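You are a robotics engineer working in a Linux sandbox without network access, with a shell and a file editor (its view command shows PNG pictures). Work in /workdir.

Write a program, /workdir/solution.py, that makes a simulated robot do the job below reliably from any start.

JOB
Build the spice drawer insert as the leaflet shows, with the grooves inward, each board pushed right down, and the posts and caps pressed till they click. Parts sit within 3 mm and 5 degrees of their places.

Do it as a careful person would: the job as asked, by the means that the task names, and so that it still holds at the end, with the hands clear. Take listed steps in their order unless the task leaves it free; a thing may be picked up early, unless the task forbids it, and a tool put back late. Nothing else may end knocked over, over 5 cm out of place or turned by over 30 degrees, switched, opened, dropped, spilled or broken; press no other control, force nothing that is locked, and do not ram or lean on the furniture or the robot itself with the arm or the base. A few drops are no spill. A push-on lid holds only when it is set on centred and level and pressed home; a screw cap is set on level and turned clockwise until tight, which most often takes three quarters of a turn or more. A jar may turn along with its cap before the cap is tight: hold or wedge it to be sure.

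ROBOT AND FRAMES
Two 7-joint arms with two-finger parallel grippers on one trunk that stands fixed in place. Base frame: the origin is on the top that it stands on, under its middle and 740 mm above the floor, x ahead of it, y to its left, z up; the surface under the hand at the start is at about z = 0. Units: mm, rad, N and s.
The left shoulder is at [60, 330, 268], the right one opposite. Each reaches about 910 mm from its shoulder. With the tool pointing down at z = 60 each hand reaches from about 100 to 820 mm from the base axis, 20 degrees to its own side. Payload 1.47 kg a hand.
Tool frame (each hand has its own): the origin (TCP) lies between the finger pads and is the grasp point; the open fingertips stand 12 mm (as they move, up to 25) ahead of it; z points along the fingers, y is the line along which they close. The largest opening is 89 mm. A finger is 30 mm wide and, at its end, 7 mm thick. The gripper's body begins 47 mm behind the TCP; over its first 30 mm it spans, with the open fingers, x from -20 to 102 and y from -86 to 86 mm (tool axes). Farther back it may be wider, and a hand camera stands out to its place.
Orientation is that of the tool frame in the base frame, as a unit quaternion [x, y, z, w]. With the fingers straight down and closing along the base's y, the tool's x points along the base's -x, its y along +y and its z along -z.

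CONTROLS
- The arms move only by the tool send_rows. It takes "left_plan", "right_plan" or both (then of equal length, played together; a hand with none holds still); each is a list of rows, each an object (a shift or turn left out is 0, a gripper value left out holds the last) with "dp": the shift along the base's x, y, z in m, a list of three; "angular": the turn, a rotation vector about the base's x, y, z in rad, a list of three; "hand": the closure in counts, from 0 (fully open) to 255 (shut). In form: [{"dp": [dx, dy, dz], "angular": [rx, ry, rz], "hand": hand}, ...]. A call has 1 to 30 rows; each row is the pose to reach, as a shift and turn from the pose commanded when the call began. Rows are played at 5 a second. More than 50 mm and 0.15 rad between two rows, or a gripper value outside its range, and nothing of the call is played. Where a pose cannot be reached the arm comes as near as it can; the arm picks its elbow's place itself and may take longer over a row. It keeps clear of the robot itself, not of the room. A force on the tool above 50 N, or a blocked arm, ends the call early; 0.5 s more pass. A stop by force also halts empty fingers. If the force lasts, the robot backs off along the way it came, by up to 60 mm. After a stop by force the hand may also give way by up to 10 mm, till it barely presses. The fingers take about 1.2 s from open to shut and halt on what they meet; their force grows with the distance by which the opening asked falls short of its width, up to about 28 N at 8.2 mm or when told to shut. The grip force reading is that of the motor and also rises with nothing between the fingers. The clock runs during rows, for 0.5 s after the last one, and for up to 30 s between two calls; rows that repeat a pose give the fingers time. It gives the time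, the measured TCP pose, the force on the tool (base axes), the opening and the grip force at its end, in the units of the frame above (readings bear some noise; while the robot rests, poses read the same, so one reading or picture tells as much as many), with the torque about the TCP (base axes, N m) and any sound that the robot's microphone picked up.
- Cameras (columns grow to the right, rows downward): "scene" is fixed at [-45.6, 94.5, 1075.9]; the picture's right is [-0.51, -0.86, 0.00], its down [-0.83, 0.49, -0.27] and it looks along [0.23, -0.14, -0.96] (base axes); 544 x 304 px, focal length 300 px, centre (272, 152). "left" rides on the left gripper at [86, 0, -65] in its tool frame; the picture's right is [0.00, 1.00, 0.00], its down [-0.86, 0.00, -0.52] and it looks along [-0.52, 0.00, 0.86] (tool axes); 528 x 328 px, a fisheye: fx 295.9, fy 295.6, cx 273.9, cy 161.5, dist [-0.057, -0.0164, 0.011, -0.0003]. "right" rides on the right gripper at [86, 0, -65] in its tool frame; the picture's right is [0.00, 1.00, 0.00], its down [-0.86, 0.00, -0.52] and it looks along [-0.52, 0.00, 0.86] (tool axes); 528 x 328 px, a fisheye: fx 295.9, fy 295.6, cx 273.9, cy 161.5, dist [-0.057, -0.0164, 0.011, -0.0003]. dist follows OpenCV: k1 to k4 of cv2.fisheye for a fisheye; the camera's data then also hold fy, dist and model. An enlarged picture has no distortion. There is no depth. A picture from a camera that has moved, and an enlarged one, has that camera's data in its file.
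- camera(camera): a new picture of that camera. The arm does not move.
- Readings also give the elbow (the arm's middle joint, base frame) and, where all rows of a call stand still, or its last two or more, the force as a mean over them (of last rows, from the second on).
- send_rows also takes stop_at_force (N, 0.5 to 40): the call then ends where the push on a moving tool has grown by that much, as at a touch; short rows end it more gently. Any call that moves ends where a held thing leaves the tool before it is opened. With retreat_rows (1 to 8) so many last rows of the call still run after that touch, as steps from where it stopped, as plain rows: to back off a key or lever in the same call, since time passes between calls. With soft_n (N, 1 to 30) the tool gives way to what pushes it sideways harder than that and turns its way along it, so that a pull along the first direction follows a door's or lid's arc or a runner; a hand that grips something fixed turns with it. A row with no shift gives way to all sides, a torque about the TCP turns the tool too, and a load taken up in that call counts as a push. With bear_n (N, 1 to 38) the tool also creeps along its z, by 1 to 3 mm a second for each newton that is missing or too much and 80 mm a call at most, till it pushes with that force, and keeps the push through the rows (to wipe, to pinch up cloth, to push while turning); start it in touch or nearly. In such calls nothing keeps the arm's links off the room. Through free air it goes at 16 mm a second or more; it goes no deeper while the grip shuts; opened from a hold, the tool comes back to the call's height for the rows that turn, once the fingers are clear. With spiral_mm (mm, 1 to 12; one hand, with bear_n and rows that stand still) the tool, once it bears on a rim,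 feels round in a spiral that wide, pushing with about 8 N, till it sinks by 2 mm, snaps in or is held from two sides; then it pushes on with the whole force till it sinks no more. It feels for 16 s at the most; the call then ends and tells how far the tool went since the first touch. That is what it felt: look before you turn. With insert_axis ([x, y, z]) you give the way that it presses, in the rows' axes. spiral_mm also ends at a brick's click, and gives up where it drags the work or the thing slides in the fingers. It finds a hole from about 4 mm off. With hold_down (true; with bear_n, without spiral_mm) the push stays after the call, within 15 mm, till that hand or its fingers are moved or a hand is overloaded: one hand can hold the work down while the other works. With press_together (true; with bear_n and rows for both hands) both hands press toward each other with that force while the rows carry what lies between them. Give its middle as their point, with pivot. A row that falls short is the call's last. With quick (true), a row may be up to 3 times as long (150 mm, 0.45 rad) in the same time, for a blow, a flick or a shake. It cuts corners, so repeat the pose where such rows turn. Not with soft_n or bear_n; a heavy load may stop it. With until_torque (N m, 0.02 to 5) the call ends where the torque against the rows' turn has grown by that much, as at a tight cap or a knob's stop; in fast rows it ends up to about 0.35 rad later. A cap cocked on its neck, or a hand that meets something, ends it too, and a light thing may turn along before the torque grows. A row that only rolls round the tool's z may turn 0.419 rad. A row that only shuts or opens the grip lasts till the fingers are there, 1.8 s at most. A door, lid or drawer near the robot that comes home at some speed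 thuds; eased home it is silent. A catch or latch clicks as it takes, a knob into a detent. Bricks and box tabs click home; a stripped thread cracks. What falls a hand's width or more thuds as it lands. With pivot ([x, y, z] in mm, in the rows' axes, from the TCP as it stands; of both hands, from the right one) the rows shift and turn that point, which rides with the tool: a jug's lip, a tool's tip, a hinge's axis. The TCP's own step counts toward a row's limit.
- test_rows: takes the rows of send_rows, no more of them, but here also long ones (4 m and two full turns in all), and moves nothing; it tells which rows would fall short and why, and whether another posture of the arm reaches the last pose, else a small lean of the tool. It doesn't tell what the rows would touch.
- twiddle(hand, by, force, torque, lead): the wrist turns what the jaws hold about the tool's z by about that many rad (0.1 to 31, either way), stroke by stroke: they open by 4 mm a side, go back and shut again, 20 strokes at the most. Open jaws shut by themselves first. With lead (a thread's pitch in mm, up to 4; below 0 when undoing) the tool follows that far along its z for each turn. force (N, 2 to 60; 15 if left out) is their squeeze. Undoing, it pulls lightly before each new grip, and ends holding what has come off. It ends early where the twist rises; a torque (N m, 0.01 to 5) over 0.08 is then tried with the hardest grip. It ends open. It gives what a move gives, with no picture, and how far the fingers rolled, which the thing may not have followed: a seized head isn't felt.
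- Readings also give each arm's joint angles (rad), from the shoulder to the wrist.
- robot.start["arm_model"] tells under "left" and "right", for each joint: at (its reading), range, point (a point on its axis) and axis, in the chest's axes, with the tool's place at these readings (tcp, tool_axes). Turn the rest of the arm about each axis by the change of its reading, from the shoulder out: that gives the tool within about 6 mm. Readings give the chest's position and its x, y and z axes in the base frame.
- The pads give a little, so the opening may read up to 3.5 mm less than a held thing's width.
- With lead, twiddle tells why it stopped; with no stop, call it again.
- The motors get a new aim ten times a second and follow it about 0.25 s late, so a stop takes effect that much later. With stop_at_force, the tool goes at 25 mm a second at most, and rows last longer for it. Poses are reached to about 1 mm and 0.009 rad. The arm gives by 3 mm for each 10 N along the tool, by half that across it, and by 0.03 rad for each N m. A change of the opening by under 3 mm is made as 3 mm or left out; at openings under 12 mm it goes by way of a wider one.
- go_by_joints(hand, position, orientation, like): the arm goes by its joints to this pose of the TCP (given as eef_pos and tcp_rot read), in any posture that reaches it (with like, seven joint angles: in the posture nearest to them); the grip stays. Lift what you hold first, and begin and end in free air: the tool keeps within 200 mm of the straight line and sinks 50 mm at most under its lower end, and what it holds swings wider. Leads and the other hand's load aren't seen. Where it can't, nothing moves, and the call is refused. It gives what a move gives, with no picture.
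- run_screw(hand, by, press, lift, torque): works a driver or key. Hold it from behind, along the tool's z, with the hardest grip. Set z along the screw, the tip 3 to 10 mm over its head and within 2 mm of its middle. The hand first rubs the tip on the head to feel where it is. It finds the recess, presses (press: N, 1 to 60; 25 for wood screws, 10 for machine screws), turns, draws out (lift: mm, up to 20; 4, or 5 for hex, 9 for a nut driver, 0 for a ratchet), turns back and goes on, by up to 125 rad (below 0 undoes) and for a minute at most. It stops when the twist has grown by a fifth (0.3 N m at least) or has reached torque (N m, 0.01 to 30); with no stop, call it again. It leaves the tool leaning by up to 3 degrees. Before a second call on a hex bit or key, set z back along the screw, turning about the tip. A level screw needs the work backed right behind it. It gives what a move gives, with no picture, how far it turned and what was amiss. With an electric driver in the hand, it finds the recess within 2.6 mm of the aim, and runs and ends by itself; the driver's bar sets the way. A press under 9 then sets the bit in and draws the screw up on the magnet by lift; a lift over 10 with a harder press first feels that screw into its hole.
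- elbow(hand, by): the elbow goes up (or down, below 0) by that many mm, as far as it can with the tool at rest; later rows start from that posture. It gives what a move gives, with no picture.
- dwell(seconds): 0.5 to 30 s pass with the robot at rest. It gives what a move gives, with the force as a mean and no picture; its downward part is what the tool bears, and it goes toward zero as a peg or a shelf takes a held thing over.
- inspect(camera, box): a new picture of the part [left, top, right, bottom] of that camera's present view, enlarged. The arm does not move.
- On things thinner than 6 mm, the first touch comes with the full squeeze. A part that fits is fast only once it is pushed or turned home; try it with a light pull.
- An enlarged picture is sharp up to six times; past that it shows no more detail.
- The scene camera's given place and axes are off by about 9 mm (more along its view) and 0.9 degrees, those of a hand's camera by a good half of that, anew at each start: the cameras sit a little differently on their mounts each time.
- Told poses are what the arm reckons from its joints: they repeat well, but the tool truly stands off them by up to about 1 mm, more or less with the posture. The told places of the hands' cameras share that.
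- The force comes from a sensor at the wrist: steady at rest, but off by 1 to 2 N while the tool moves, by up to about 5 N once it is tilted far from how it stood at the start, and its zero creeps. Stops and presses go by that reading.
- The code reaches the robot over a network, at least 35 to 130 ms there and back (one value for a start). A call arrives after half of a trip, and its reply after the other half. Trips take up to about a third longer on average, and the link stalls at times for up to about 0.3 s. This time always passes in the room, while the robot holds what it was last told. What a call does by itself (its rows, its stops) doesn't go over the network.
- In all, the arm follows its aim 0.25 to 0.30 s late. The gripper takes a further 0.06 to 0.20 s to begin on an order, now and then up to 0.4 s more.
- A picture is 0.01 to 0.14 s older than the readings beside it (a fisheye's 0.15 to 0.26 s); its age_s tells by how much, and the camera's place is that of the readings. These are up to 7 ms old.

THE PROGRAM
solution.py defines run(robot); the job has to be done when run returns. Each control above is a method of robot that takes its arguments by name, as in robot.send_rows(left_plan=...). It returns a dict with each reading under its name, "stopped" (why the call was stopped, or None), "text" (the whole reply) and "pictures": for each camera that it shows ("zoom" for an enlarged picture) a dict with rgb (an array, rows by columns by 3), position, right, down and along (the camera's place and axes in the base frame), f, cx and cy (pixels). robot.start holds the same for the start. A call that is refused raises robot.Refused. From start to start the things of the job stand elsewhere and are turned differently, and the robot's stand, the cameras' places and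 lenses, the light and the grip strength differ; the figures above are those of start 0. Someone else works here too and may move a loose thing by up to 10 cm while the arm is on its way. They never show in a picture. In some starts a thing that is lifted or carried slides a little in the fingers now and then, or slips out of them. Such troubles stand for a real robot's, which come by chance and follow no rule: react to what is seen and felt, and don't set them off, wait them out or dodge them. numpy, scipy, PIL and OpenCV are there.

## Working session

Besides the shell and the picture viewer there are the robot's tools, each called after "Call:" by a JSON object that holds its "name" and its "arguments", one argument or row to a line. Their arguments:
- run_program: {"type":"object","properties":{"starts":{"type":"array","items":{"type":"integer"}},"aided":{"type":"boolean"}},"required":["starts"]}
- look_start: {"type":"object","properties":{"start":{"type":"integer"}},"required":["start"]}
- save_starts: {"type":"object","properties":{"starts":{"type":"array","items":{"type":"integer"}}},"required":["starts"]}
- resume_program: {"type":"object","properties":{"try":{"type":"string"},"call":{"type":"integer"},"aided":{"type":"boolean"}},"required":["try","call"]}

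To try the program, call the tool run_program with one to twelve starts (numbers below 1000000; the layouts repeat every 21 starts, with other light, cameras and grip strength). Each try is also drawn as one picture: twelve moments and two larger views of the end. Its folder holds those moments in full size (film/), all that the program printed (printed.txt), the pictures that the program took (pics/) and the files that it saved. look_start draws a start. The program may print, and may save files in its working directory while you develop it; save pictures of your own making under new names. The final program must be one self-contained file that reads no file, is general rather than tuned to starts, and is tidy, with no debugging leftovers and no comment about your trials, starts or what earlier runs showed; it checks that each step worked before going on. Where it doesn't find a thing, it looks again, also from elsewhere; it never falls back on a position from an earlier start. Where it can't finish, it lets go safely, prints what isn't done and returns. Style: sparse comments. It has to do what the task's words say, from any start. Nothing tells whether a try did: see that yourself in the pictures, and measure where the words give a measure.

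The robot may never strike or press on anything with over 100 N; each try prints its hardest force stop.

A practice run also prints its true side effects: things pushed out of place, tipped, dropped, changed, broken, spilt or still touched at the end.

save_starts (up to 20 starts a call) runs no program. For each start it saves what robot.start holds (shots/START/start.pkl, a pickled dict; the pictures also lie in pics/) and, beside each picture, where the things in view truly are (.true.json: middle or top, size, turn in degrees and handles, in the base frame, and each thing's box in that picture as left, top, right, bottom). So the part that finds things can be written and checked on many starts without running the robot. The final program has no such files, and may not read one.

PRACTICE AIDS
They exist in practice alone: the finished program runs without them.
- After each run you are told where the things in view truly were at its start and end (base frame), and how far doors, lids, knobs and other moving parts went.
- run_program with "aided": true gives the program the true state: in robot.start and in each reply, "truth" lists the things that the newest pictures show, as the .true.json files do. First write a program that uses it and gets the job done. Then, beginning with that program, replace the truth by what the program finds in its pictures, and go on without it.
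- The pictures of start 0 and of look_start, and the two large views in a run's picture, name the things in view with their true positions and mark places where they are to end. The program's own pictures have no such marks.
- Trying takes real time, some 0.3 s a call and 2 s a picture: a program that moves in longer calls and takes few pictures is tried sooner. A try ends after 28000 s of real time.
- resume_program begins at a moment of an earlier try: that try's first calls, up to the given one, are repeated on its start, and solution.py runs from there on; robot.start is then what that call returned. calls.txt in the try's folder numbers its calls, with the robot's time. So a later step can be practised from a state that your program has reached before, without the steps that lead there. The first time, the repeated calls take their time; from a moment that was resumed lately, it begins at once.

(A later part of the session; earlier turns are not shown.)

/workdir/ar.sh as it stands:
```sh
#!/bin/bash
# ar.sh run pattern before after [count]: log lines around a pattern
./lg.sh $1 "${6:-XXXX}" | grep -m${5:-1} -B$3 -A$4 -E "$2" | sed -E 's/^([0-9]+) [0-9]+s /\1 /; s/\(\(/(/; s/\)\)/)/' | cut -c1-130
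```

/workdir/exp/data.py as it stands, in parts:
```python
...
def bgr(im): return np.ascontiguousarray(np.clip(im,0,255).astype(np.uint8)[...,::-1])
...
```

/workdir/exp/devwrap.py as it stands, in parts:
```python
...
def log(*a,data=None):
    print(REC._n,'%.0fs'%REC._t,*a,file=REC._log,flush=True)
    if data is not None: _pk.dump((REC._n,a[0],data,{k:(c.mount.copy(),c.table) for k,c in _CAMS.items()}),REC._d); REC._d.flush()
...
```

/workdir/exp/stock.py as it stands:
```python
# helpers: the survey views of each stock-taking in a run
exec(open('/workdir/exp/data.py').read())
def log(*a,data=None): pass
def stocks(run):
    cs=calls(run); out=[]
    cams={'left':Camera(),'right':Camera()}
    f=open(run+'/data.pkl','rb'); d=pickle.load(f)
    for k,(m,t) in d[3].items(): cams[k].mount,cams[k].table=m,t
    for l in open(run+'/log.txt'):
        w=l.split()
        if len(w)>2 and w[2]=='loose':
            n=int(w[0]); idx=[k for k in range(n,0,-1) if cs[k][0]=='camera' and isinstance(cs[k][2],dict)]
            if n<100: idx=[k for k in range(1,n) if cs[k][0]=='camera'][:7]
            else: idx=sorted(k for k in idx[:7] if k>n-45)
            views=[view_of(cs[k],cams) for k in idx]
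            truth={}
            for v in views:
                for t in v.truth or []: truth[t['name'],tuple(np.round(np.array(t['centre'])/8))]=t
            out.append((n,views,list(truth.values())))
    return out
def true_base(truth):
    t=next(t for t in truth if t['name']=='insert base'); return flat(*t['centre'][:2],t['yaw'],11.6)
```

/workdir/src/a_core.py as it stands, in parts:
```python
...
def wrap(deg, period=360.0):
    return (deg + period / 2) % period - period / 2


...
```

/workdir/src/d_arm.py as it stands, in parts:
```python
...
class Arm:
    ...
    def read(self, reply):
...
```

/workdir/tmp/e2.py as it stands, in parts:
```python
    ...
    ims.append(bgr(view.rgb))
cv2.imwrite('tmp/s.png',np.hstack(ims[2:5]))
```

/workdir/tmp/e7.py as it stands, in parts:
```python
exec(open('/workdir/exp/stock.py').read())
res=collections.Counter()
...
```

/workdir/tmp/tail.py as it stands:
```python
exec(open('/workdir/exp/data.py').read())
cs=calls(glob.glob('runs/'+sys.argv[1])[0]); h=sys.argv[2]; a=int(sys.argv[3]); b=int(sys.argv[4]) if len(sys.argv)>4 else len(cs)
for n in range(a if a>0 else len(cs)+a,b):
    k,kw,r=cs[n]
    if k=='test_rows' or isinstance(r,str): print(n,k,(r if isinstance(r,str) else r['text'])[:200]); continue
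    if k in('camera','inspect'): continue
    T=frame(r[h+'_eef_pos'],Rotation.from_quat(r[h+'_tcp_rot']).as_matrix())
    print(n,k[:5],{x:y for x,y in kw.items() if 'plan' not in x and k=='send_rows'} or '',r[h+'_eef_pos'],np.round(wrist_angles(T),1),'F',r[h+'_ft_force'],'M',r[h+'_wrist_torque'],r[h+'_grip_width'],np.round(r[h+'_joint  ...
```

Call:
{"name": "run_program", "arguments": {
  "starts": [0,13,14,15,16,17,18,19,7,9,10,5],
  "aided": true
}}

```text
start 0: the program ran to its end; ended at 1216 s after 1061 calls; force stops 0; side effects: none; picture: runs/032_start0/film.png
truly, at the start (base frame, mm): insert base middle [328.0, -197.0, 6.0], turned -93.0 degrees; long side middle [310.0, 55.0, 28.0], turned 0.0 degrees; short side middle [275.0, -380.0, 28.0], turned 0.0 degrees; long divider middle [310.0, 125.0, 25.0], turned 0.0 degrees; long side middle [310.0, 20.0, 28.0], turned 0.0 degrees; short side middle [275.0, -415.0, 28.0], turned -180.0 degrees; long divider middle [310.0, 90.0, 25.0], turned 0.0 degrees; short divider middle [275.0, -450.0, 25.0], turned 0.0 degrees; short divider middle [275.0, -485.0, 25.0], turned 0.0 degrees; short divider middle [275.0, -520.0, 25.0], turned 0.0 degrees; corner post middle [59.0, 183.0, 11.0], turned 180.0 degrees; post cap middle [190.0, -614.0, 8.0], turned 159.0 degrees; corner post middle [190.0, 273.0, 11.0], turned -7.0 degrees; post cap middle [262.0, -566.0, 8.0], turned -88.0 degrees; corner post middle [320.0, 190.0, 39.0], turned -90.0 degrees; post cap middle [316.0, -585.0, 8.0], turned -41.0 degrees
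truly, at the end (base frame, mm): insert base middle [327.0, -197.0, 6.0], turned -93.0 degrees; long side middle [422.0, -201.0, 40.0], turned -93.0 degrees; short side middle [334.0, -61.0, 40.0], turned -3.0 degrees; long divider middle [359.0, -198.0, 37.0], turned 87.0 degrees; long side middle [232.0, -191.0, 40.0], turned 87.0 degrees; short side middle [319.0, -332.0, 40.0], turned 177.0 degrees; long divider middle [295.0, -194.0, 37.0], turned 87.0 degrees; short divider middle [323.0, -264.0, 37.0], turned -3.0 degrees; short divider middle [326.0, -196.0, 37.0], turned -3.0 degrees; short divider middle [330.0, -128.0, 37.0], turned -3.0 degrees; corner post middle [429.0, -67.0, 39.0], turned -3.0 degrees; post cap middle [240.0, -57.0, 76.0], turned -20.0 degrees; corner post middle [415.0, -337.0, 39.0], turned -93.0 degrees; post cap middle [429.0, -67.0, 76.0], turned 89.0 degrees; corner post middle [240.0, -57.0, 39.0], turned -3.0 degrees; post cap middle [415.0, -337.0, 76.0], turned 42.0 degrees
setback: there is no clear way
setback: there is no clear way
setback: the fingers did not close on a cap
the insert is built

start 13: the program ran to its end; ended at 1298 s after 1189 calls; force stops 0; side effects: none; picture: runs/032_start13/film.png
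truly, at the start (base frame, mm): insert base middle [311.0, -182.0, 6.0], turned -91.0 degrees; long side middle [310.0, 55.0, 28.0], turned 0.0 degrees; short side middle [275.0, -380.0, 28.0], turned 0.0 degrees; long divider middle [310.0, 125.0, 25.0], turned 0.0 degrees; long side middle [310.0, 20.0, 28.0], turned 0.0 degrees; short side middle [275.0, -415.0, 28.0], turned -180.0 degrees; long divider middle [310.0, 90.0, 25.0], turned 0.0 degrees; short divider middle [275.0, -450.0, 25.0], turned 0.0 degrees; short divider middle [275.0, -485.0, 25.0], turned 0.0 degrees; short divider middle [275.0, -520.0, 25.0], turned 0.0 degrees; corner post middle [55.0, 190.0, 11.0], turned 9.0 degrees; post cap middle [109.0, -570.0, 8.0], turned 132.0 degrees; corner post middle [260.0, 190.0, 39.0], turned -90.0 degrees; post cap middle [181.0, -594.0, 8.0], turned -95.0 degrees; corner post middle [270.0, 303.0, 11.0], turned -177.0 degrees; post cap middle [457.0, -594.0, 8.0], turned -77.0 degrees
truly, at the end (base frame, mm): insert base middle [307.0, -183.0, 6.0], turned -90.0 degrees; long side middle [403.0, -183.0, 40.0], turned -90.0 degrees; short side middle [308.0, -48.0, 40.0], turned 0.0 degrees; long divider middle [340.0, -182.0, 37.0], turned 90.0 degrees; long side middle [212.0, -182.0, 40.0], turned 90.0 degrees; short side middle [307.0, -318.0, 40.0], turned 179.0 degrees; long divider middle [276.0, -182.0, 37.0], turned 90.0 degrees; short divider middle [308.0, -115.0, 37.0], turned 0.0 degrees; short divider middle [382.0, -438.0, 25.0], turned -74.0 degrees; short divider middle [307.0, -183.0, 37.0], turned 0.0 degrees; corner post middle [403.0, -49.0, 39.0], turned 0.0 degrees; post cap middle [109.0, -570.0, 8.0], turned 132.0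 degrees; corner post middle [213.0, -47.0, 39.0], turned -90.0 degrees; post cap middle [181.0, -594.0, 8.0], turned -95.0 degrees; corner post middle [211.0, -317.0, 39.0], turned 89.0 degrees; post cap middle [457.0, -594.0, 8.0], turned -77.0 degrees
truly, parts that move: long screws bin turns from 0 (shut) to 42 (open) degrees: -0 at the start, -0 to -0 on the way, -0 at the end
setback: a long divider stuck on its way down
setback: a short divider slipped out of the fingers
setback: no short divider can be taken
setback: a short divider stuck on its way down
setback: a short divider stuck on its way down
setback: a short divider stuck on its way down
setback: a short divider stuck on its way down
setback: a short divider stuck on its way down
setback: a short divider stuck on its way down
setback: a short divider stuck on its way down
setback: a short divider slipped out of the fingers
gave up: a short divider slipped out of the fingers
not fitted: 1 x short divider, 4 x cap

start 14: the program ran to its end; ended at 910 s after 714 calls; force stops 0; side effects: none; picture: runs/032_start14/film.png
truly, at the start (base frame, mm): insert base middle [318.0, -188.0, 6.0], turned -78.0 degrees; long side middle [310.0, 55.0, 28.0], turned 0.0 degrees; short side middle [275.0, -380.0, 28.0], turned 0.0 degrees; long divider middle [310.0, 125.0, 25.0], turned 0.0 degrees; long side middle [310.0, 20.0, 28.0], turned 0.0 degrees; short side middle [275.0, -415.0, 28.0], turned -180.0 degrees; long divider middle [310.0, 90.0, 25.0], turned 0.0 degrees; short divider middle [275.0, -450.0, 25.0], turned 0.0 degrees; short divider middle [275.0, -485.0, 25.0], turned 0.0 degrees; short divider middle [275.0, -520.0, 25.0], turned 0.0 degrees; corner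 post middle [123.0, 170.0, 11.0], turned 125.0 degrees; corner post middle [399.0, 305.0, 11.0], turned -4.0 degrees; post cap middle [274.0, -637.0, 8.0], turned -139.0 degrees; corner post middle [524.0, 139.0, 11.0], turned 86.0 degrees; post cap middle [339.0, -582.0, 8.0], turned -96.0 degrees; corner post middle [493.0, 263.0, 11.0], turned -1.0 degrees
truly, at the end (base frame, mm): insert base middle [316.0, -190.0, 6.0], turned -78.0 degrees; long side middle [223.0, -210.0, 46.0], turned 102.0 degrees; short side middle [275.0, -380.0, 28.0], turned 0.0 degrees; long divider middle [310.0, 125.0, 25.0], turned 0.0 degrees; long side middle [259.0, -188.0, 16.0], turned 92.0 degrees; short side middle [275.0, -415.0, 28.0], turned -180.0 degrees; long divider middle [310.0, 90.0, 25.0], turned 0.0 degrees; short divider middle [275.0, -450.0, 25.0], turned 0.0 degrees; short divider middle [275.0, -485.0, 25.0], turned 0.0 degrees; short divider middle [275.0, -520.0, 25.0], turned 0.0 degrees; corner post middle [437.0, -302.0, 39.0], turned 12.0 degrees; post cap middle [103.0, -598.0, 8.0], turned 40.0 degrees; corner post middle [251.0, -342.0, 39.0], turned -78.0 degrees; post cap middle [274.0, -637.0, 8.0], turned -139.0 degrees; corner post middle [381.0, -38.0, 40.0], turned 102.0 degrees; post cap middle [339.0, -582.0, 8.0], turned -96.0 degrees
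setback: a post slipped out of the fingers
setback: a post slipped out of the fingers
setback: a post met something above its seat
setback: a long side slipped out of the fingers
setback: a long side is not home
setback: a long side is not home
setback: a long side is not home
setback: a long side is not home
setback: a long side is not home
setback: a long side is not home
setback: a long side is not home
setback: a long side is not home
gave up: a long side is not home
not fitted: 2 x long side, 2 x short side, 2 x long divider, 3 x short divider, 4 x cap

start 15: the program ran to its end; ended at 750 s after 510 calls; force stops 0; side effects: none; picture: runs/032_start15/film.png
truly, at the start (base frame, mm): insert base middle [244.0, -191.0, 6.0], turned -94.0 degrees; long side middle [310.0, 55.0, 28.0], turned 0.0 degrees; short side middle [275.0, -380.0, 28.0], turned 0.0 degrees; long divider middle [310.0, 125.0, 25.0], turned 0.0 degrees; long side middle [310.0, 20.0, 28.0], turned 0.0 degrees; short side middle [275.0, -415.0, 28.0], turned -180.0 degrees; long divider middle [310.0, 90.0, 25.0], turned 0.0 degrees; short divider middle [275.0, -450.0, 25.0], turned 0.0 degrees; short divider middle [275.0, -485.0, 25.0], turned 0.0 degrees; short divider middle [275.0, -520.0, 25.0], turned 0.0 degrees; corner post middle [119.0, 126.0, 11.0], turned 31.0 degrees; post cap middle [139.0, -464.0, 8.0], turned 74.0 degrees; post cap middle [222.0, -695.0, 8.0], turned 154.0 degrees; corner post middle [305.0, 270.0, 11.0], turned 155.0 degrees; post cap middle [301.0, -651.0, 8.0], turned 103.0 degrees; corner post middle [380.0, 190.0, 39.0], turned -90.0 degrees
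truly, at the end (base frame, mm): insert base middle [292.0, -167.0, 6.0], turned -87.0 degrees; long side middle [310.0, 55.0, 28.0], turned 0.0 degrees; short side middle [275.0, -380.0, 28.0], turned 0.0 degrees; long divider middle [310.0, 125.0, 25.0], turned 0.0 degrees; long side middle [310.0, 20.0, 28.0], turned 0.0 degrees; short side middle [275.0, -415.0, 28.0], turned -180.0 degrees; long divider middle [310.0, 90.0, 25.0], turned 0.0 degrees; short divider middle [275.0, -450.0, 25.0], turned 0.0 degrees; short divider middle [275.0, -485.0, 25.0], turned 0.0 degrees; short divider middle [275.0, -520.0, 25.0], turned 0.0 degrees; corner post middle [393.0, -297.0, 39.0], turned 3.0 degrees; post cap middle [139.0, -464.0, 8.0], turned 74.0 degrees; corner post middle [78.0, 230.0, 11.0], turned -48.0 degrees; post cap middle [222.0, -695.0, 8.0], turned 154.0 degrees; corner post middle [203.0, -306.0, 39.0], turned 93.0 degrees; post cap middle [301.0, -651.0, 8.0], turned 103.0 degrees
setback: there is no clear way
setback: no post can be taken
setback: no post can be taken
setback: no post can be taken
setback: no post can be taken
setback: no post can be taken
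setback: no post can be taken
setback: no post can be taken
gave up: no post can be taken
not fitted: 1 x post, 2 x long side, 2 x short side, 2 x long divider, 3 x short divider, 4 x cap

start 16: the program ran to its end; ended at 1693 s after 1384 calls; force stops 0; side effects: none; picture: runs/032_start16/film.png
truly, at the start (base frame, mm): insert base middle [292.0, -201.0, 6.0], turned -4.0 degrees; long side middle [310.0, 55.0, 28.0], turned 0.0 degrees; short side middle [275.0, -380.0, 28.0], turned 0.0 degrees; long divider middle [310.0, 125.0, 25.0], turned 0.0 degrees; long side middle [310.0, 20.0, 28.0], turned 0.0 degrees; short side middle [275.0, -415.0, 28.0], turned -180.0 degrees; long divider middle [310.0, 90.0, 25.0], turned 0.0 degrees; short divider middle [275.0, -450.0, 25.0], turned 0.0 degrees; short divider middle [275.0, -485.0, 25.0], turned 0.0 degrees; short divider middle [275.0, -520.0, 25.0], turned 0.0 degrees; corner post middle [67.0, 184.0, 11.0], turned -57.0 degrees; post cap middle [117.0, -628.0, 8.0], turned -162.0 degrees; corner post middle [345.0, 335.0, 11.0], turned -111.0 degrees; post cap middle [205.0, -592.0, 8.0], turned -76.0 degrees; corner post middle [395.0, 243.0, 11.0], turned 160.0 degrees; post cap middle [193.0, -641.0, 8.0], turned 64.0 degrees
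truly, at the end (base frame, mm): insert base middle [285.0, -148.0, 6.0], turned -10.0 degrees; long side middle [270.0, -242.0, 40.0], turned 170.0 degrees; short side middle [152.0, -125.0, 40.0], turned 80.0 degrees; long divider middle [292.0, -117.0, 37.0], turned -10.0 degrees; long side middle [303.0, -55.0, 40.0], turned -10.0 degrees; short side middle [419.0, -173.0, 40.0], turned -100.0 degrees; long divider middle [281.0, -180.0, 37.0], turned -10.0 degrees; short divider middle [353.0, -160.0, 37.0], turned 80.0 degrees; short divider middle [286.0, -149.0, 37.0], turned 80.0 degrees; short divider middle [219.0, -137.0, 37.0], turned 80.0 degrees; corner post middle [169.0, -31.0, 39.0], turned 80.0 degrees; post cap middle [136.0, -218.0, 76.0], turned -38.0 degrees; corner post middle [435.0, -78.0, 39.0], turned -100.0 degrees; post cap middle [435.0, -78.0, 76.0], turned 79.0 degrees; corner post middle [402.0, -265.0, 39.0], turned 80.0 degrees; post cap middle [402.0, -265.0, 76.0], turned 149.0 degrees
setback: a post slipped out of the fingers
setback: there is no clear way
setback: a short divider stuck on its way down
setback: a short divider stuck on its way down
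setback: the fingers did not close on a cap
setback: no cap can be taken
setback: no cap can be taken
setback: no cap can be taken
setback: no cap can be taken
setback: no cap can be taken
setback: no cap can be taken
setback: no cap can be taken
setback: no cap can be taken
gave up: no cap can be taken
not fitted: 1 x cap

start 17: the program ran to its end; ended at 1050 s after 969 calls; force stops 0; side effects: none; picture: runs/032_start17/film.png
truly, at the start (base frame, mm): insert base middle [292.0, -188.0, 6.0], turned -85.0 degrees; long side middle [310.0, 55.0, 28.0], turned 0.0 degrees; short side middle [275.0, -380.0, 28.0], turned 0.0 degrees; long divider middle [310.0, 125.0, 25.0], turned 0.0 degrees; long side middle [310.0, 20.0, 28.0], turned 0.0 degrees; short side middle [275.0, -415.0, 28.0], turned -180.0 degrees; long divider middle [310.0, 90.0, 25.0], turned 0.0 degrees; short divider middle [275.0, -450.0, 25.0], turned 0.0 degrees; short divider middle [275.0, -485.0, 25.0], turned 0.0 degrees; short divider middle [275.0, -520.0, 25.0], turned 0.0 degrees; corner post middle [58.0, 165.0, 11.0], turned -157.0 degrees; post cap middle [150.0, -649.0, 8.0], turned 23.0 degrees; corner post middle [232.0, 273.0, 11.0], turned -83.0 degrees; post cap middle [264.0, -633.0, 8.0], turned 107.0 degrees; corner post middle [318.0, 252.0, 11.0], turned -171.0 degrees; post cap middle [250.0, -718.0, 8.0], turned -112.0 degrees
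truly, at the end (base frame, mm): insert base middle [294.0, -190.0, 6.0], turned -85.0 degrees; long side middle [389.0, -180.0, 40.0], turned -85.0 degrees; short side middle [280.0, -55.0, 40.0], turned 5.0 degrees; long divider middle [325.0, -186.0, 37.0], turned 96.0 degrees; long side middle [199.0, -199.0, 40.0], turned 95.0 degrees; short side middle [306.0, -325.0, 40.0], turned -175.0 degrees; long divider middle [261.0, -193.0, 37.0], turned 96.0 degrees; short divider middle [286.0, -122.0, 37.0], turned 5.0 degrees; short divider middle [299.0, -257.0, 37.0], turned 6.0 degrees; short divider middle [293.0, -190.0, 37.0], turned 5.0 degrees; corner post middle [376.0, -47.0, 39.0], turned -175.0 degrees; post cap middle [187.0, -65.0, 76.0], turned 133.0 degrees; corner post middle [401.0, -316.0, 39.0], turned -175.0 degrees; post cap middle [401.0, -316.0, 76.0], turned -158.0 degrees; corner post middle [187.0, -65.0, 39.0], turned -175.0 degrees; post cap middle [376.0, -47.0, 76.0], turned -161.0 degrees
setback: stopped in row 12 (left hand): the arm was blocked (arm near the robot's body); the commanded pose is now the measured one
the insert is built

start 18: the program ran to its end; ended at 1248 s after 1086 calls; force stops 0; side effects: none; picture: runs/032_start18/film.png
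truly, at the start (base frame, mm): insert base middle [291.0, -187.0, 6.0], turned -102.0 degrees; long side middle [310.0, 55.0, 28.0], turned 0.0 degrees; short side middle [275.0, -380.0, 28.0], turned 0.0 degrees; long divider middle [310.0, 125.0, 25.0], turned 0.0 degrees; long side middle [310.0, 20.0, 28.0], turned 0.0 degrees; short side middle [275.0, -415.0, 28.0], turned -180.0 degrees; long divider middle [310.0, 90.0, 25.0], turned 0.0 degrees; short divider middle [275.0, -450.0, 25.0], turned 0.0 degrees; short divider middle [275.0, -485.0, 25.0], turned 0.0 degrees; short divider middle [275.0, -520.0, 25.0], turned 0.0 degrees; corner post middle [205.0, 267.0, 11.0], turned 148.0 degrees; post cap middle [149.0, -583.0, 8.0], turned 78.0 degrees; corner post middle [320.0, 283.0, 11.0], turned -79.0 degrees; post cap middle [395.0, -662.0, 8.0], turned 0.0 degrees; corner post middle [502.0, 286.0, 11.0], turned -95.0 degrees; post cap middle [288.0, -559.0, 8.0], turned 171.0 degrees
truly, at the end (base frame, mm): insert base middle [321.0, -177.0, 6.0], turned -94.0 degrees; long side middle [416.0, -184.0, 40.0], turned -94.0 degrees; short side middle [331.0, -42.0, 40.0], turned -4.0 degrees; long divider middle [353.0, -179.0, 37.0], turned 86.0 degrees; long side middle [226.0, -170.0, 40.0], turned 86.0 degrees; short side middle [310.0, -312.0, 40.0], turned 176.0 degrees; long divider middle [289.0, -175.0, 37.0], turned 86.0 degrees; short divider middle [316.0, -245.0, 37.0], turned -4.0 degrees; short divider middle [320.0, -177.0, 37.0], turned -4.0 degrees; short divider middle [325.0, -109.0, 37.0], turned -4.0 degrees; corner post middle [405.0, -319.0, 39.0], turned -4.0 degrees; post cap middle [236.0, -35.0, 76.0], turned 177.0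 degrees; corner post middle [426.0, -50.0, 39.0], turned -94.0 degrees; post cap middle [426.0, -50.0, 76.0], turned 12.0 degrees; corner post middle [215.0, -304.0, 39.0], turned 85.0 degrees; post cap middle [405.0, -319.0, 76.0], turned -93.0 degrees
setback: a post slipped out of the fingers
setback: a short divider stuck on its way down
the insert is built

start 19: the program ran to its end; ended at 973 s after 868 calls; force stops 0; side effects: none; picture: runs/032_start19/film.png
truly, at the start (base frame, mm): insert base middle [318.0, -178.0, 6.0], turned 164.0 degrees; long side middle [360.0, 55.0, 28.0], turned 0.0 degrees; short side middle [325.0, -380.0, 28.0], turned 0.0 degrees; long divider middle [360.0, 125.0, 25.0], turned 0.0 degrees; long side middle [360.0, 20.0, 28.0], turned 0.0 degrees; short side middle [325.0, -415.0, 28.0], turned -180.0 degrees; long divider middle [360.0, 90.0, 25.0], turned 0.0 degrees; short divider middle [325.0, -450.0, 25.0], turned 0.0 degrees; short divider middle [325.0, -485.0, 25.0], turned 0.0 degrees; short divider middle [325.0, -520.0, 25.0], turned 0.0 degrees; corner post middle [122.0, 209.0, 11.0], turned 164.0 degrees; corner post middle [310.0, 190.0, 39.0], turned -90.0 degrees; post cap middle [296.0, -654.0, 8.0], turned 163.0 degrees; corner post middle [285.0, 262.0, 11.0], turned 51.0 degrees; post cap middle [474.0, -644.0, 8.0], turned -134.0 degrees; corner post middle [560.0, 80.0, 11.0], turned -117.0 degrees
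truly, at the end (base frame, mm): insert base middle [320.0, -177.0, 6.0], turned 164.0 degrees; long side middle [294.0, -269.0, 40.0], turned 164.0 degrees; short side middle [190.0, -140.0, 40.0], turned 74.0 degrees; long divider middle [329.0, -147.0, 37.0], turned -16.0 degrees; long side middle [347.0, -85.0, 40.0], turned -16.0 degrees; short side middle [450.0, -215.0, 40.0], turned -106.0 degrees; long divider middle [312.0, -208.0, 37.0], turned -16.0 degrees; short divider middle [321.0, -178.0, 37.0], turned 74.0 degrees; short divider middle [255.0, -159.0, 37.0], turned 74.0 degrees; short divider middle [386.0, -197.0, 37.0], turned 74.0 degrees; corner post middle [217.0, -48.0, 39.0], turned 164.0 degrees; post cap middle [424.0, -306.0, 76.0], turned 12.0 degrees; corner post middle [164.0, -231.0, 39.0], turned -16.0 degrees; post cap middle [476.0, -123.0, 76.0], turned -138.0 degrees; post cap middle [217.0, -48.0, 76.0], turned -61.0 degrees; corner post middle [424.0, -306.0, 39.0], turned 74.0 degrees
the insert is built

start 7: the program ran to its end; ended at 1622 s after 1299 calls; force stops 0; side effects: none; picture: runs/032_start7/film.png
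truly, at the start (base frame, mm): insert base middle [276.0, -190.0, 6.0], turned -4.0 degrees; long side middle [310.0, 55.0, 28.0], turned 0.0 degrees; short side middle [275.0, -380.0, 28.0], turned 0.0 degrees; long divider middle [310.0, 125.0, 25.0], turned 0.0 degrees; long side middle [310.0, 20.0, 28.0], turned 0.0 degrees; short side middle [275.0, -415.0, 28.0], turned -180.0 degrees; long divider middle [310.0, 90.0, 25.0], turned 0.0 degrees; short divider middle [275.0, -450.0, 25.0], turned 0.0 degrees; short divider middle [275.0, -485.0, 25.0], turned 0.0 degrees; short divider middle [275.0, -520.0, 25.0], turned 0.0 degrees; corner post middle [7.0, 148.0, 11.0], turned -108.0 degrees; post cap middle [265.0, -690.0, 8.0], turned -65.0 degrees; corner post middle [198.0, 312.0, 11.0], turned -141.0 degrees; post cap middle [179.0, -569.0, 8.0], turned -78.0 degrees; corner post middle [318.0, 322.0, 11.0], turned -166.0 degrees; post cap middle [270.0, -570.0, 8.0], turned -166.0 degrees
truly, at the end (base frame, mm): insert base middle [277.0, -151.0, 6.0], turned -14.0 degrees; long side middle [254.0, -244.0, 40.0], turned 166.0 degrees; short side middle [145.0, -119.0, 40.0], turned 76.0 degrees; long divider middle [285.0, -121.0, 37.0], turned -14.0 degrees; long side middle [300.0, -59.0, 40.0], turned -14.0 degrees; short side middle [408.0, -185.0, 40.0], turned -104.0 degrees; long divider middle [269.0, -183.0, 37.0], turned -14.0 degrees; short divider middle [343.0, -169.0, 37.0], turned 76.0 degrees; short divider middle [277.0, -153.0, 37.0], turned 76.0 degrees; short divider middle [211.0, -136.0, 37.0], turned 76.0 degrees; corner post middle [169.0, -27.0, 39.0], turned -14.0 degrees; post cap middle [169.0, -27.0, 76.0], turned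 21.0 degrees; corner post middle [385.0, -276.0, 39.0], turned 76.0 degrees; post cap middle [385.0, -276.0, 76.0], turned -2.0 degrees; corner post middle [123.0, -211.0, 39.0], turned -104.0 degrees; post cap middle [431.0, -92.0, 76.0], turned -15.0 degrees
setback: no post can be taken
setback: a post is not where it was
setback: a post is not where it was
setback: a post slipped out of the fingers
setback: a long side slipped out of the fingers
setback: a short side slipped out of the fingers
the insert is built

start 9: the program ran to its end; ended at 1100 s after 989 calls; force stops 0; side effects: none; picture: runs/032_start9/film.png
truly, at the start (base frame, mm): insert base middle [316.0, -186.0, 6.0], turned 105.0 degrees; long side middle [310.0, 55.0, 28.0], turned 0.0 degrees; short side middle [275.0, -380.0, 28.0], turned 0.0 degrees; long divider middle [310.0, 125.0, 25.0], turned 0.0 degrees; long side middle [310.0, 20.0, 28.0], turned 0.0 degrees; short side middle [275.0, -415.0, 28.0], turned -180.0 degrees; long divider middle [310.0, 90.0, 25.0], turned 0.0 degrees; short divider middle [275.0, -450.0, 25.0], turned 0.0 degrees; short divider middle [275.0, -485.0, 25.0], turned 0.0 degrees; short divider middle [275.0, -520.0, 25.0], turned 0.0 degrees; corner post middle [71.0, 114.0, 11.0], turned -120.0 degrees; post cap middle [290.0, -656.0, 8.0], turned -126.0 degrees; corner post middle [140.0, 248.0, 11.0], turned 32.0 degrees; post cap middle [125.0, -465.0, 8.0], turned -124.0 degrees; corner post middle [268.0, 271.0, 11.0], turned 175.0 degrees; post cap middle [401.0, -490.0, 8.0], turned -79.0 degrees
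truly, at the end (base frame, mm): insert base middle [312.0, -191.0, 6.0], turned 106.0 degrees; long side middle [404.0, -164.0, 40.0], turned -74.0 degrees; short side middle [274.0, -62.0, 40.0], turned 16.0 degrees; long divider middle [342.0, -182.0, 37.0], turned 106.0 degrees; long side middle [221.0, -218.0, 40.0], turned 106.0 degrees; short side middle [350.0, -321.0, 40.0], turned -164.0 degrees; long divider middle [281.0, -200.0, 37.0], turned 106.0 degrees; short divider middle [330.0, -257.0, 37.0], turned 16.0 degrees; short divider middle [311.0, -191.0, 37.0], turned 17.0 degrees; short divider middle [292.0, -126.0, 37.0], turned 16.0 degrees; corner post middle [442.0, -294.0, 39.0], turned -163.0 degrees; post cap middle [442.0, -294.0, 76.0], turned -111.0 degrees; corner post middle [366.0, -35.0, 39.0], turned 106.0 degrees; post cap middle [366.0, -35.0, 76.0], turned -4.0 degrees; corner post middle [183.0, -89.0, 39.0], turned -163.0 degrees; post cap middle [259.0, -348.0, 76.0], turned -76.0 degrees
setback: a long divider stuck on its way down
the insert is built

start 10: the program ran to its end; ended at 1227 s after 1081 calls; force stops 0; side effects: none; picture: runs/032_start10/film.png
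truly, at the start (base frame, mm): insert base middle [282.0, -166.0, 6.0], turned -93.0 degrees; long side middle [310.0, 55.0, 28.0], turned 0.0 degrees; short side middle [275.0, -380.0, 28.0], turned 0.0 degrees; long divider middle [310.0, 125.0, 25.0], turned 0.0 degrees; long side middle [310.0, 20.0, 28.0], turned 0.0 degrees; short side middle [275.0, -415.0, 28.0], turned -180.0 degrees; long divider middle [310.0, 90.0, 25.0], turned 0.0 degrees; short divider middle [275.0, -450.0, 25.0], turned 0.0 degrees; short divider middle [275.0, -485.0, 25.0], turned 0.0 degrees; short divider middle [275.0, -520.0, 25.0], turned 0.0 degrees; corner post middle [124.0, 203.0, 11.0], turned -170.0 degrees; post cap middle [66.0, -607.0, 8.0], turned 87.0 degrees; corner post middle [260.0, 190.0, 39.0], turned -90.0 degrees; post cap middle [266.0, -575.0, 8.0], turned 89.0 degrees; corner post middle [321.0, 245.0, 11.0], turned 180.0 degrees; post cap middle [425.0, -461.0, 8.0], turned -80.0 degrees
truly, at the end (base frame, mm): insert base middle [307.0, -164.0, 6.0], turned -94.0 degrees; long side middle [402.0, -170.0, 40.0], turned -94.0 degrees; short side middle [314.0, -29.0, 40.0], turned -4.0 degrees; long divider middle [338.0, -166.0, 37.0], turned 87.0 degrees; long side middle [211.0, -158.0, 40.0], turned 86.0 degrees; short side middle [298.0, -299.0, 40.0], turned 176.0 degrees; long divider middle [274.0, -162.0, 37.0], turned 87.0 degrees; short divider middle [302.0, -336.0, 9.0], turned -4.0 degrees; short divider middle [305.0, -163.0, 37.0], turned -3.0 degrees; short divider middle [310.0, -96.0, 37.0], turned -4.0 degrees; corner post middle [203.0, -293.0, 39.0], turned -3.0 degrees; post cap middle [66.0, -607.0, 8.0], turned 87.0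 degrees; corner post middle [220.0, -23.0, 39.0], turned -93.0 degrees; post cap middle [266.0, -575.0, 8.0], turned 89.0 degrees; corner post middle [393.0, -305.0, 39.0], turned -4.0 degrees; post cap middle [425.0, -461.0, 8.0], turned -80.0 degrees
setback: a post met something above its seat
setback: a short divider slipped out of the fingers
setback: no short divider can be taken
setback: no short divider can be taken
setback: no short divider can be taken
setback: no short divider can be taken
setback: no short divider can be taken
setback: no short divider can be taken
setback: no short divider can be taken
gave up: no short divider can be taken
not fitted: 1 x short divider, 4 x cap

start 5: the program ran to its end; ended at 1390 s after 1128 calls; force stops 0; side effects: none; picture: runs/032_start5/film.png
truly, at the start (base frame, mm): insert base middle [309.0, -169.0, 6.0], turned -98.0 degrees; long side middle [310.0, 55.0, 28.0], turned 0.0 degrees; short side middle [275.0, -380.0, 28.0], turned 0.0 degrees; long divider middle [310.0, 125.0, 25.0], turned 0.0 degrees; long side middle [310.0, 20.0, 28.0], turned 0.0 degrees; short side middle [275.0, -415.0, 28.0], turned -180.0 degrees; long divider middle [310.0, 90.0, 25.0], turned 0.0 degrees; short divider middle [275.0, -450.0, 25.0], turned 0.0 degrees; short divider middle [275.0, -485.0, 25.0], turned 0.0 degrees; short divider middle [275.0, -520.0, 25.0], turned 0.0 degrees; corner post middle [145.0, 54.0, 11.0], turned -113.0 degrees; post cap middle [64.0, -638.0, 8.0], turned -94.0 degrees; corner post middle [199.0, 260.0, 11.0], turned -78.0 degrees; post cap middle [171.0, -554.0, 8.0], turned 78.0 degrees; corner post middle [338.0, 267.0, 11.0], turned -98.0 degrees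; post cap middle [252.0, -636.0, 8.0], turned -17.0 degrees
truly, at the end (base frame, mm): insert base middle [307.0, -172.0, 6.0], turned -97.0 degrees; long side middle [402.0, -184.0, 40.0], turned -97.0 degrees; short side middle [324.0, -38.0, 40.0], turned -7.0 degrees; long divider middle [338.0, -176.0, 37.0], turned 83.0 degrees; long side middle [213.0, -161.0, 40.0], turned 83.0 degrees; short side middle [290.0, -306.0, 40.0], turned 173.0 degrees; long divider middle [275.0, -168.0, 37.0], turned 83.0 degrees; short divider middle [298.0, -240.0, 37.0], turned -7.0 degrees; short divider middle [307.0, -172.0, 37.0], turned -7.0 degrees; short divider middle [315.0, -105.0, 37.0], turned -7.0 degrees; corner post middle [418.0, -50.0, 39.0], turned 83.0 degrees; post cap middle [230.0, -26.0, 76.0], turned 79.0 degrees; corner post middle [385.0, -318.0, 39.0], turned 83.0 degrees; post cap middle [419.0, -50.0, 77.0], turned 114.0 degrees; corner post middle [230.0, -26.0, 39.0], turned 173.0 degrees; post cap middle [385.0, -318.0, 76.0], turned 81.0 degrees
setback: a board did not enter its grooves
setback: a short divider stuck on its way down
the insert is built
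```

```bash
cd /workdir; for s in 13 14 7 10; do echo "== $s"; grep -E '^[0-9]+ [0-9]+s' runs/032_start$s/log.txt | sed -E 's/array//g; s/ +/ /g' | grep -B5 -A3 -E 'SETBACK a (long|short).*slipped' | grep -v STOP | cut -d' ' -f1,3- | cut -c1-120; done
```

```text
== 13
708 home long divider 0.2 21.3 False
709 STEP 10 short divider
711 plan right short divider 0 [2. 0.5 0.5] [ 274. -484.] [-180. -0.] [180. -0.]
720 grip short divider 4.8 [-0.12 -0.15 -0.29] [ 0. -0.6 0. ]
724 SETBACK a short divider slipped out of the fingers
758 base [-0.72 0.1 0. ] 0.1 [0.93]
758 loose [('capC', 4), ('short dividerB', 1)]
758 STEP 10 short divider
--
1179 press 61.6 [-0.5 0. 4.1] False
1180 press 61.4 [-1.1 1.6 9.1] False
1181 press 61.3 [-2.5 2.2 11.6] False
1181 levelled -0.7
1185 SETBACK a short divider slipped out of the fingers
1185 TROUBLE a short divider slipped out of the fingers
1189 real 1794 s, cpu 72 s
== 14
511 home post 1.1 45.2 False
512 STEP 4 long side
514 plan right long side 0 [0. 3.1 1.6] [309. 21.] [180. -0.] [-78. -0.]
523 grip long side 8.2 [0.84 0.26 0.08] [-0.3 -0.2 -0.4]
527 SETBACK a long side slipped out of the fingers
561 base [-1.89 0.07 0. ] 0.4 [0.88]
561 loose [('capC', 4), ('long dividerB', 2), ('long sideB', 1), ('short dividerB', 3), ('short sideB', 2)]
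561 STEP 4 long side
== 7
663 press 68.0 [-5.8 0.3 14.1] False
666 STEP 5 long side
668 plan right long side 0 [0. 0.6 0.2] [309. 21.] [180. -0.] [166. -0.]
677 grip long side 7.9 [ 0.67 -0.14 -0.6 ] [1.3 0.5 0. ]
681 SETBACK a long side slipped out of the fingers
715 base [-0.7 0.42 0. ] 0.3 [0.97]
715 loose [('capC', 4), ('long dividerB', 2), ('long sideB', 1), ('short dividerB', 3), ('short sideB', 2)]
715 STEP 5 long side
--
826 home short side -0.6 23.0 False
827 STEP 7 short side
829 plan right short side 0 [0. 1. 0.1] [ 286. -414.] [180. -0.] [-104. -0.]
838 grip short side 7.9 [ 0.39 0.25 -0.19] [0.7 0.5 0.3]
839 SETBACK a short side slipped out of the fingers
873 base [-1.28 0.62 0. ] 0.1 [0.89]
873 loose [('capC', 4), ('long dividerB', 2), ('short dividerB', 3), ('short sideB', 1)]
873 STEP 7 short side
== 10
828 press 63.7 [-2.7 -2.9 14.2] False
831 STEP 12 short divider
833 plan right short divider 0 [2. 0.8 0.5] [ 275. -451.] [180. -0.] [176. -0.]
842 grip short divider 4.8 [ 0.29 0.47 -0.29] [ 0.3 -0.5 0.3]
846 SETBACK a short divider slipped out of the fingers
853 left hand out of reach, approached as far as the arm can: row 1
881 base [-0.53 0.16 0. ] 0.3 [0.77]
881 loose [('capC', 4)]
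```

```bash
cd /workdir; cat > lg.sh <<'E'
#!/bin/bash
# lg.sh run [grep -v pattern]   (run may be a glob)
for d in /workdir/runs/$1/; do echo "== $(basename $d)"; grep -E '^[0-9]+ [0-9]+s' $d/log.txt | grep -vE "${2:-XXXX}" | grep -v 'as far as the arm can: row 1$' | sed -E 's/array//g; s/ +/ /g' | cut -c1-200; done
E
./ar.sh 032_start13 'short divider stuck' 18 0 2 'track|align'; ./ar.sh 032_start18 'divider stuck' 12 0 1 'track|align'
```

```text
892 press 63.7 [-2.1 -3.9 11.5] False
893 press 63.7 [-4.6 -3.6 14.6] False
896 STEP 12 short divider
898 plan right short divider 0 [2. 1.1 0.6] [ 280. -417.] [-180. -0.] [180. -0.]
907 grip short divider 4.8 [ 0.15 0.08 -0.64] [ 0.1 -0.5 0.1]
913 held short divider [-1 1 0] yaw 0 tilt 180
913 in hand [ 0.04 0.52 -0. ] [-0. -0. 1.67] 0.8
917 held short divider [-1 1 0] yaw 0 tilt 180
917 in hand [ 0.04 0.04 -0. ] [ 0. 0. -0.68] 0.81
925 probe 1 [ -1.2 0. 0. 6. -12. ]
926 abut [ 0. 0. 0. 6. -12.] [ 3.3 -0.48 -1. ]
932 probe -1 [-2.4 0. 0. 6. 0. ]
933 lower 25.6 [-0.5 -0.9 0.9] [ 0.04 -0.01 0.02] False
934 lower 25.6 [ 0.1 -0.7 0.7] [ 0.07 -0.03 0.01] False
935 lower 25.8 [ 0.5 -0.8 0.7] [0.11 0.04 0.01] False
936 press 88.0 [ 0.3 -1.9 4.7] False
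937 press 88.0 [-1.7 -2.9 10.1] False
938 press 88.0 [-2.9 -2.9 12.6] False
938 SETBACK a short divider stuck on its way down
--
943 lower 5.9 [-0.6 -0.6 2.7] [0.1 0.05 0. ] False
944 press 51.2 [-1.6 0.3 5.2] False
945 press 51.2 [-2.1 -0.8 9.2] False
946 press 51.4 [-3.4 -0.1 11.8] False
946 levelled 0.0
952 held short divider [-1 -1 0] yaw 0 tilt 180
952 in hand [ 0.03 -0.01 0. ] [-0. 0. 0.64] 0.75
956 held short divider [-1 0 0] yaw 0 tilt 180
956 in hand [0.04 0.03 0. ] [ 0. -0. -0.44] 0.75
964 probe 1 [ -1.2 0. 0. 6. -12. ]
966 abut [ 1.2 0. 0. 6. -12. ] [ 3. -0.08 -0.3 ]
972 probe -1 [-1.2 0. 0. 6. 0. ]
973 lower 25.6 [-0.3 -0.9 0.9] [ 0.07 -0.03 -0.01] False
974 lower 25.5 [ 0. -1.1 0.7] [ 0.12 -0.03 0.02] False
975 lower 25.5 [ 0. -0.8 1.2] [ 0.09 -0.04 0. ] False
976 press 87.8 [-2. -1.8 6. ] False
977 press 87.8 [-2.7 -2.7 10.6] False
978 press 87.4 [-3.6 -3.3 13.5] False
978 SETBACK a short divider stuck on its way down
823 in hand [-0. 0.03 -0. ] [-0. 0. 2.27] 0.94
827 held short divider [1 0 0] yaw 0 tilt 0
827 in hand [-0. 0.05 -0. ] [ 0. 0. -0.86] 0.98
835 probe 1 [ -1.2 0. 0. 6. -12. ]
837 abut [ 1.2 0. 0. 6. -12. ] [ 1.53 -0.38 -0.6 ]
843 probe -1 [-1.2 0. 0. 6. 0. ]
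844 lower 24.6 [-1.1 -1. -0.2] [ 0.11 -0.04 0. ] False
845 lower 24.6 [-0.4 -1. -0.6] [ 0.15 -0.01 -0.01] False
846 lower 24.6 [-0.5 -1.1 -0.5] [ 0.14 -0.04 0. ] False
847 press 88.0 [-3.1 -1.6 4.7] False
848 press 87.9 [-6.2 -2.4 10.4] False
849 press 87.9 [-7.2 -2.9 13.1] False
849 SETBACK a short divider stuck on its way down
```

```bash
cd /workdir; cat > tmp/e8.py <<'E'
exec(open('/workdir/exp/stock.py').read())
# e8.py run:stockcall:viewindex,... -> pictures of those survey views, and the loose boards' truth
ims=[]
for a in sys.argv[1:]:
    r,n,idx=a.split(':'); S=stocks('runs/'+r); n,views,truth=min(S,key=lambda s:abs(s[0]-int(n)))
    print(r,n,[(t['name'],t['centre'],t['yaw'],t['tilt']) for t in truth if t['name'].split()[0] in('long','short') and t['name'].split()[1] in('side','divider') and (t['tilt'] or t['centre'][2] not in (25,28,37,40) or abs(wrap(t['yaw'],180))>1 and t['centre'][2]<30)])
    for i in idx.split(','):
        im=bgr(views[int(i)].rgb); cv2.putText(im,f'{r} {n} v{i}',(5,15),0,0.5,(0,255,255),1); ims.append(im)
while len(ims)%3: ims.append(0*ims[0])
cv2.imwrite('tmp/s.png',np.vstack([np.hstack(ims[i:i+3]) for i in range(0,len(ims),3)]))
E
python tmp/e8.py 032_start13:758:4,5 032_start14:561:2 032_start7:715:2 032_start7:873:4 032_start10:881:4; for a in "13 722 725" "14 524 528" "7 678 682" "7 839 840" "10 844 847"; do set -- $a; python tmp/tail.py 032_start$1 right $2 $3 | grep send_ | cut -c1-60; grep -h STOP runs/032_start$1/log.txt | grep "^$(( $3 - 1 ))" | cut -c1-60; done
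```

```text
032_start13 758 [('short divider', [275.0, -449.0, 25.0], 0.0, 4), ('short divider', [276.0, -458.0, 38.0], 0.0, 24)]
032_start14 561 [('long side', [258.0, -188.0, 16.0], 92.0, 90)]
032_start7 715 []
032_start7 873 []
032_start10 881 [('short divider', [302.0, -336.0, 9.0], -4.0, 75)]
724 send_  [293.0, -421.2, 129.4] [179.8   0.1] F [-0.1, -0.
724 787s STOP stopped in row 5 (right hand): the held thing 
524 send_  [309.7, 19.4, 87.9] [179.9  -0.1] F [-0.5, 0.0, -
527 send_  [223.9, -210.2, 163.8] [-78.    0.2] F [0.1, -0.2
527 683s STOP stopped in row 17 (right hand): the held thing
678 send_  [309.3, 19.6, 87.4] [179.7  -0. ] F [1.1, 0.3, -1
681 send_  [304.9, -20.0, 151.1] [172.5   0.5] F [1.1, 0.0, 
681 900s STOP stopped in row 5 (right hand): the held thing 
839 send_  [287.2, -415.1, 87.1] [-180.     0.2] F [0.9, 0.3
839 1089s STOP stopped in row 4 (right hand): the held thing
846 send_  [307.7, -305.5, 154.1] [177.6   0.4] F [0.1, -0.4
846 861s STOP stopped in row 8 (right hand): the held thing 
```

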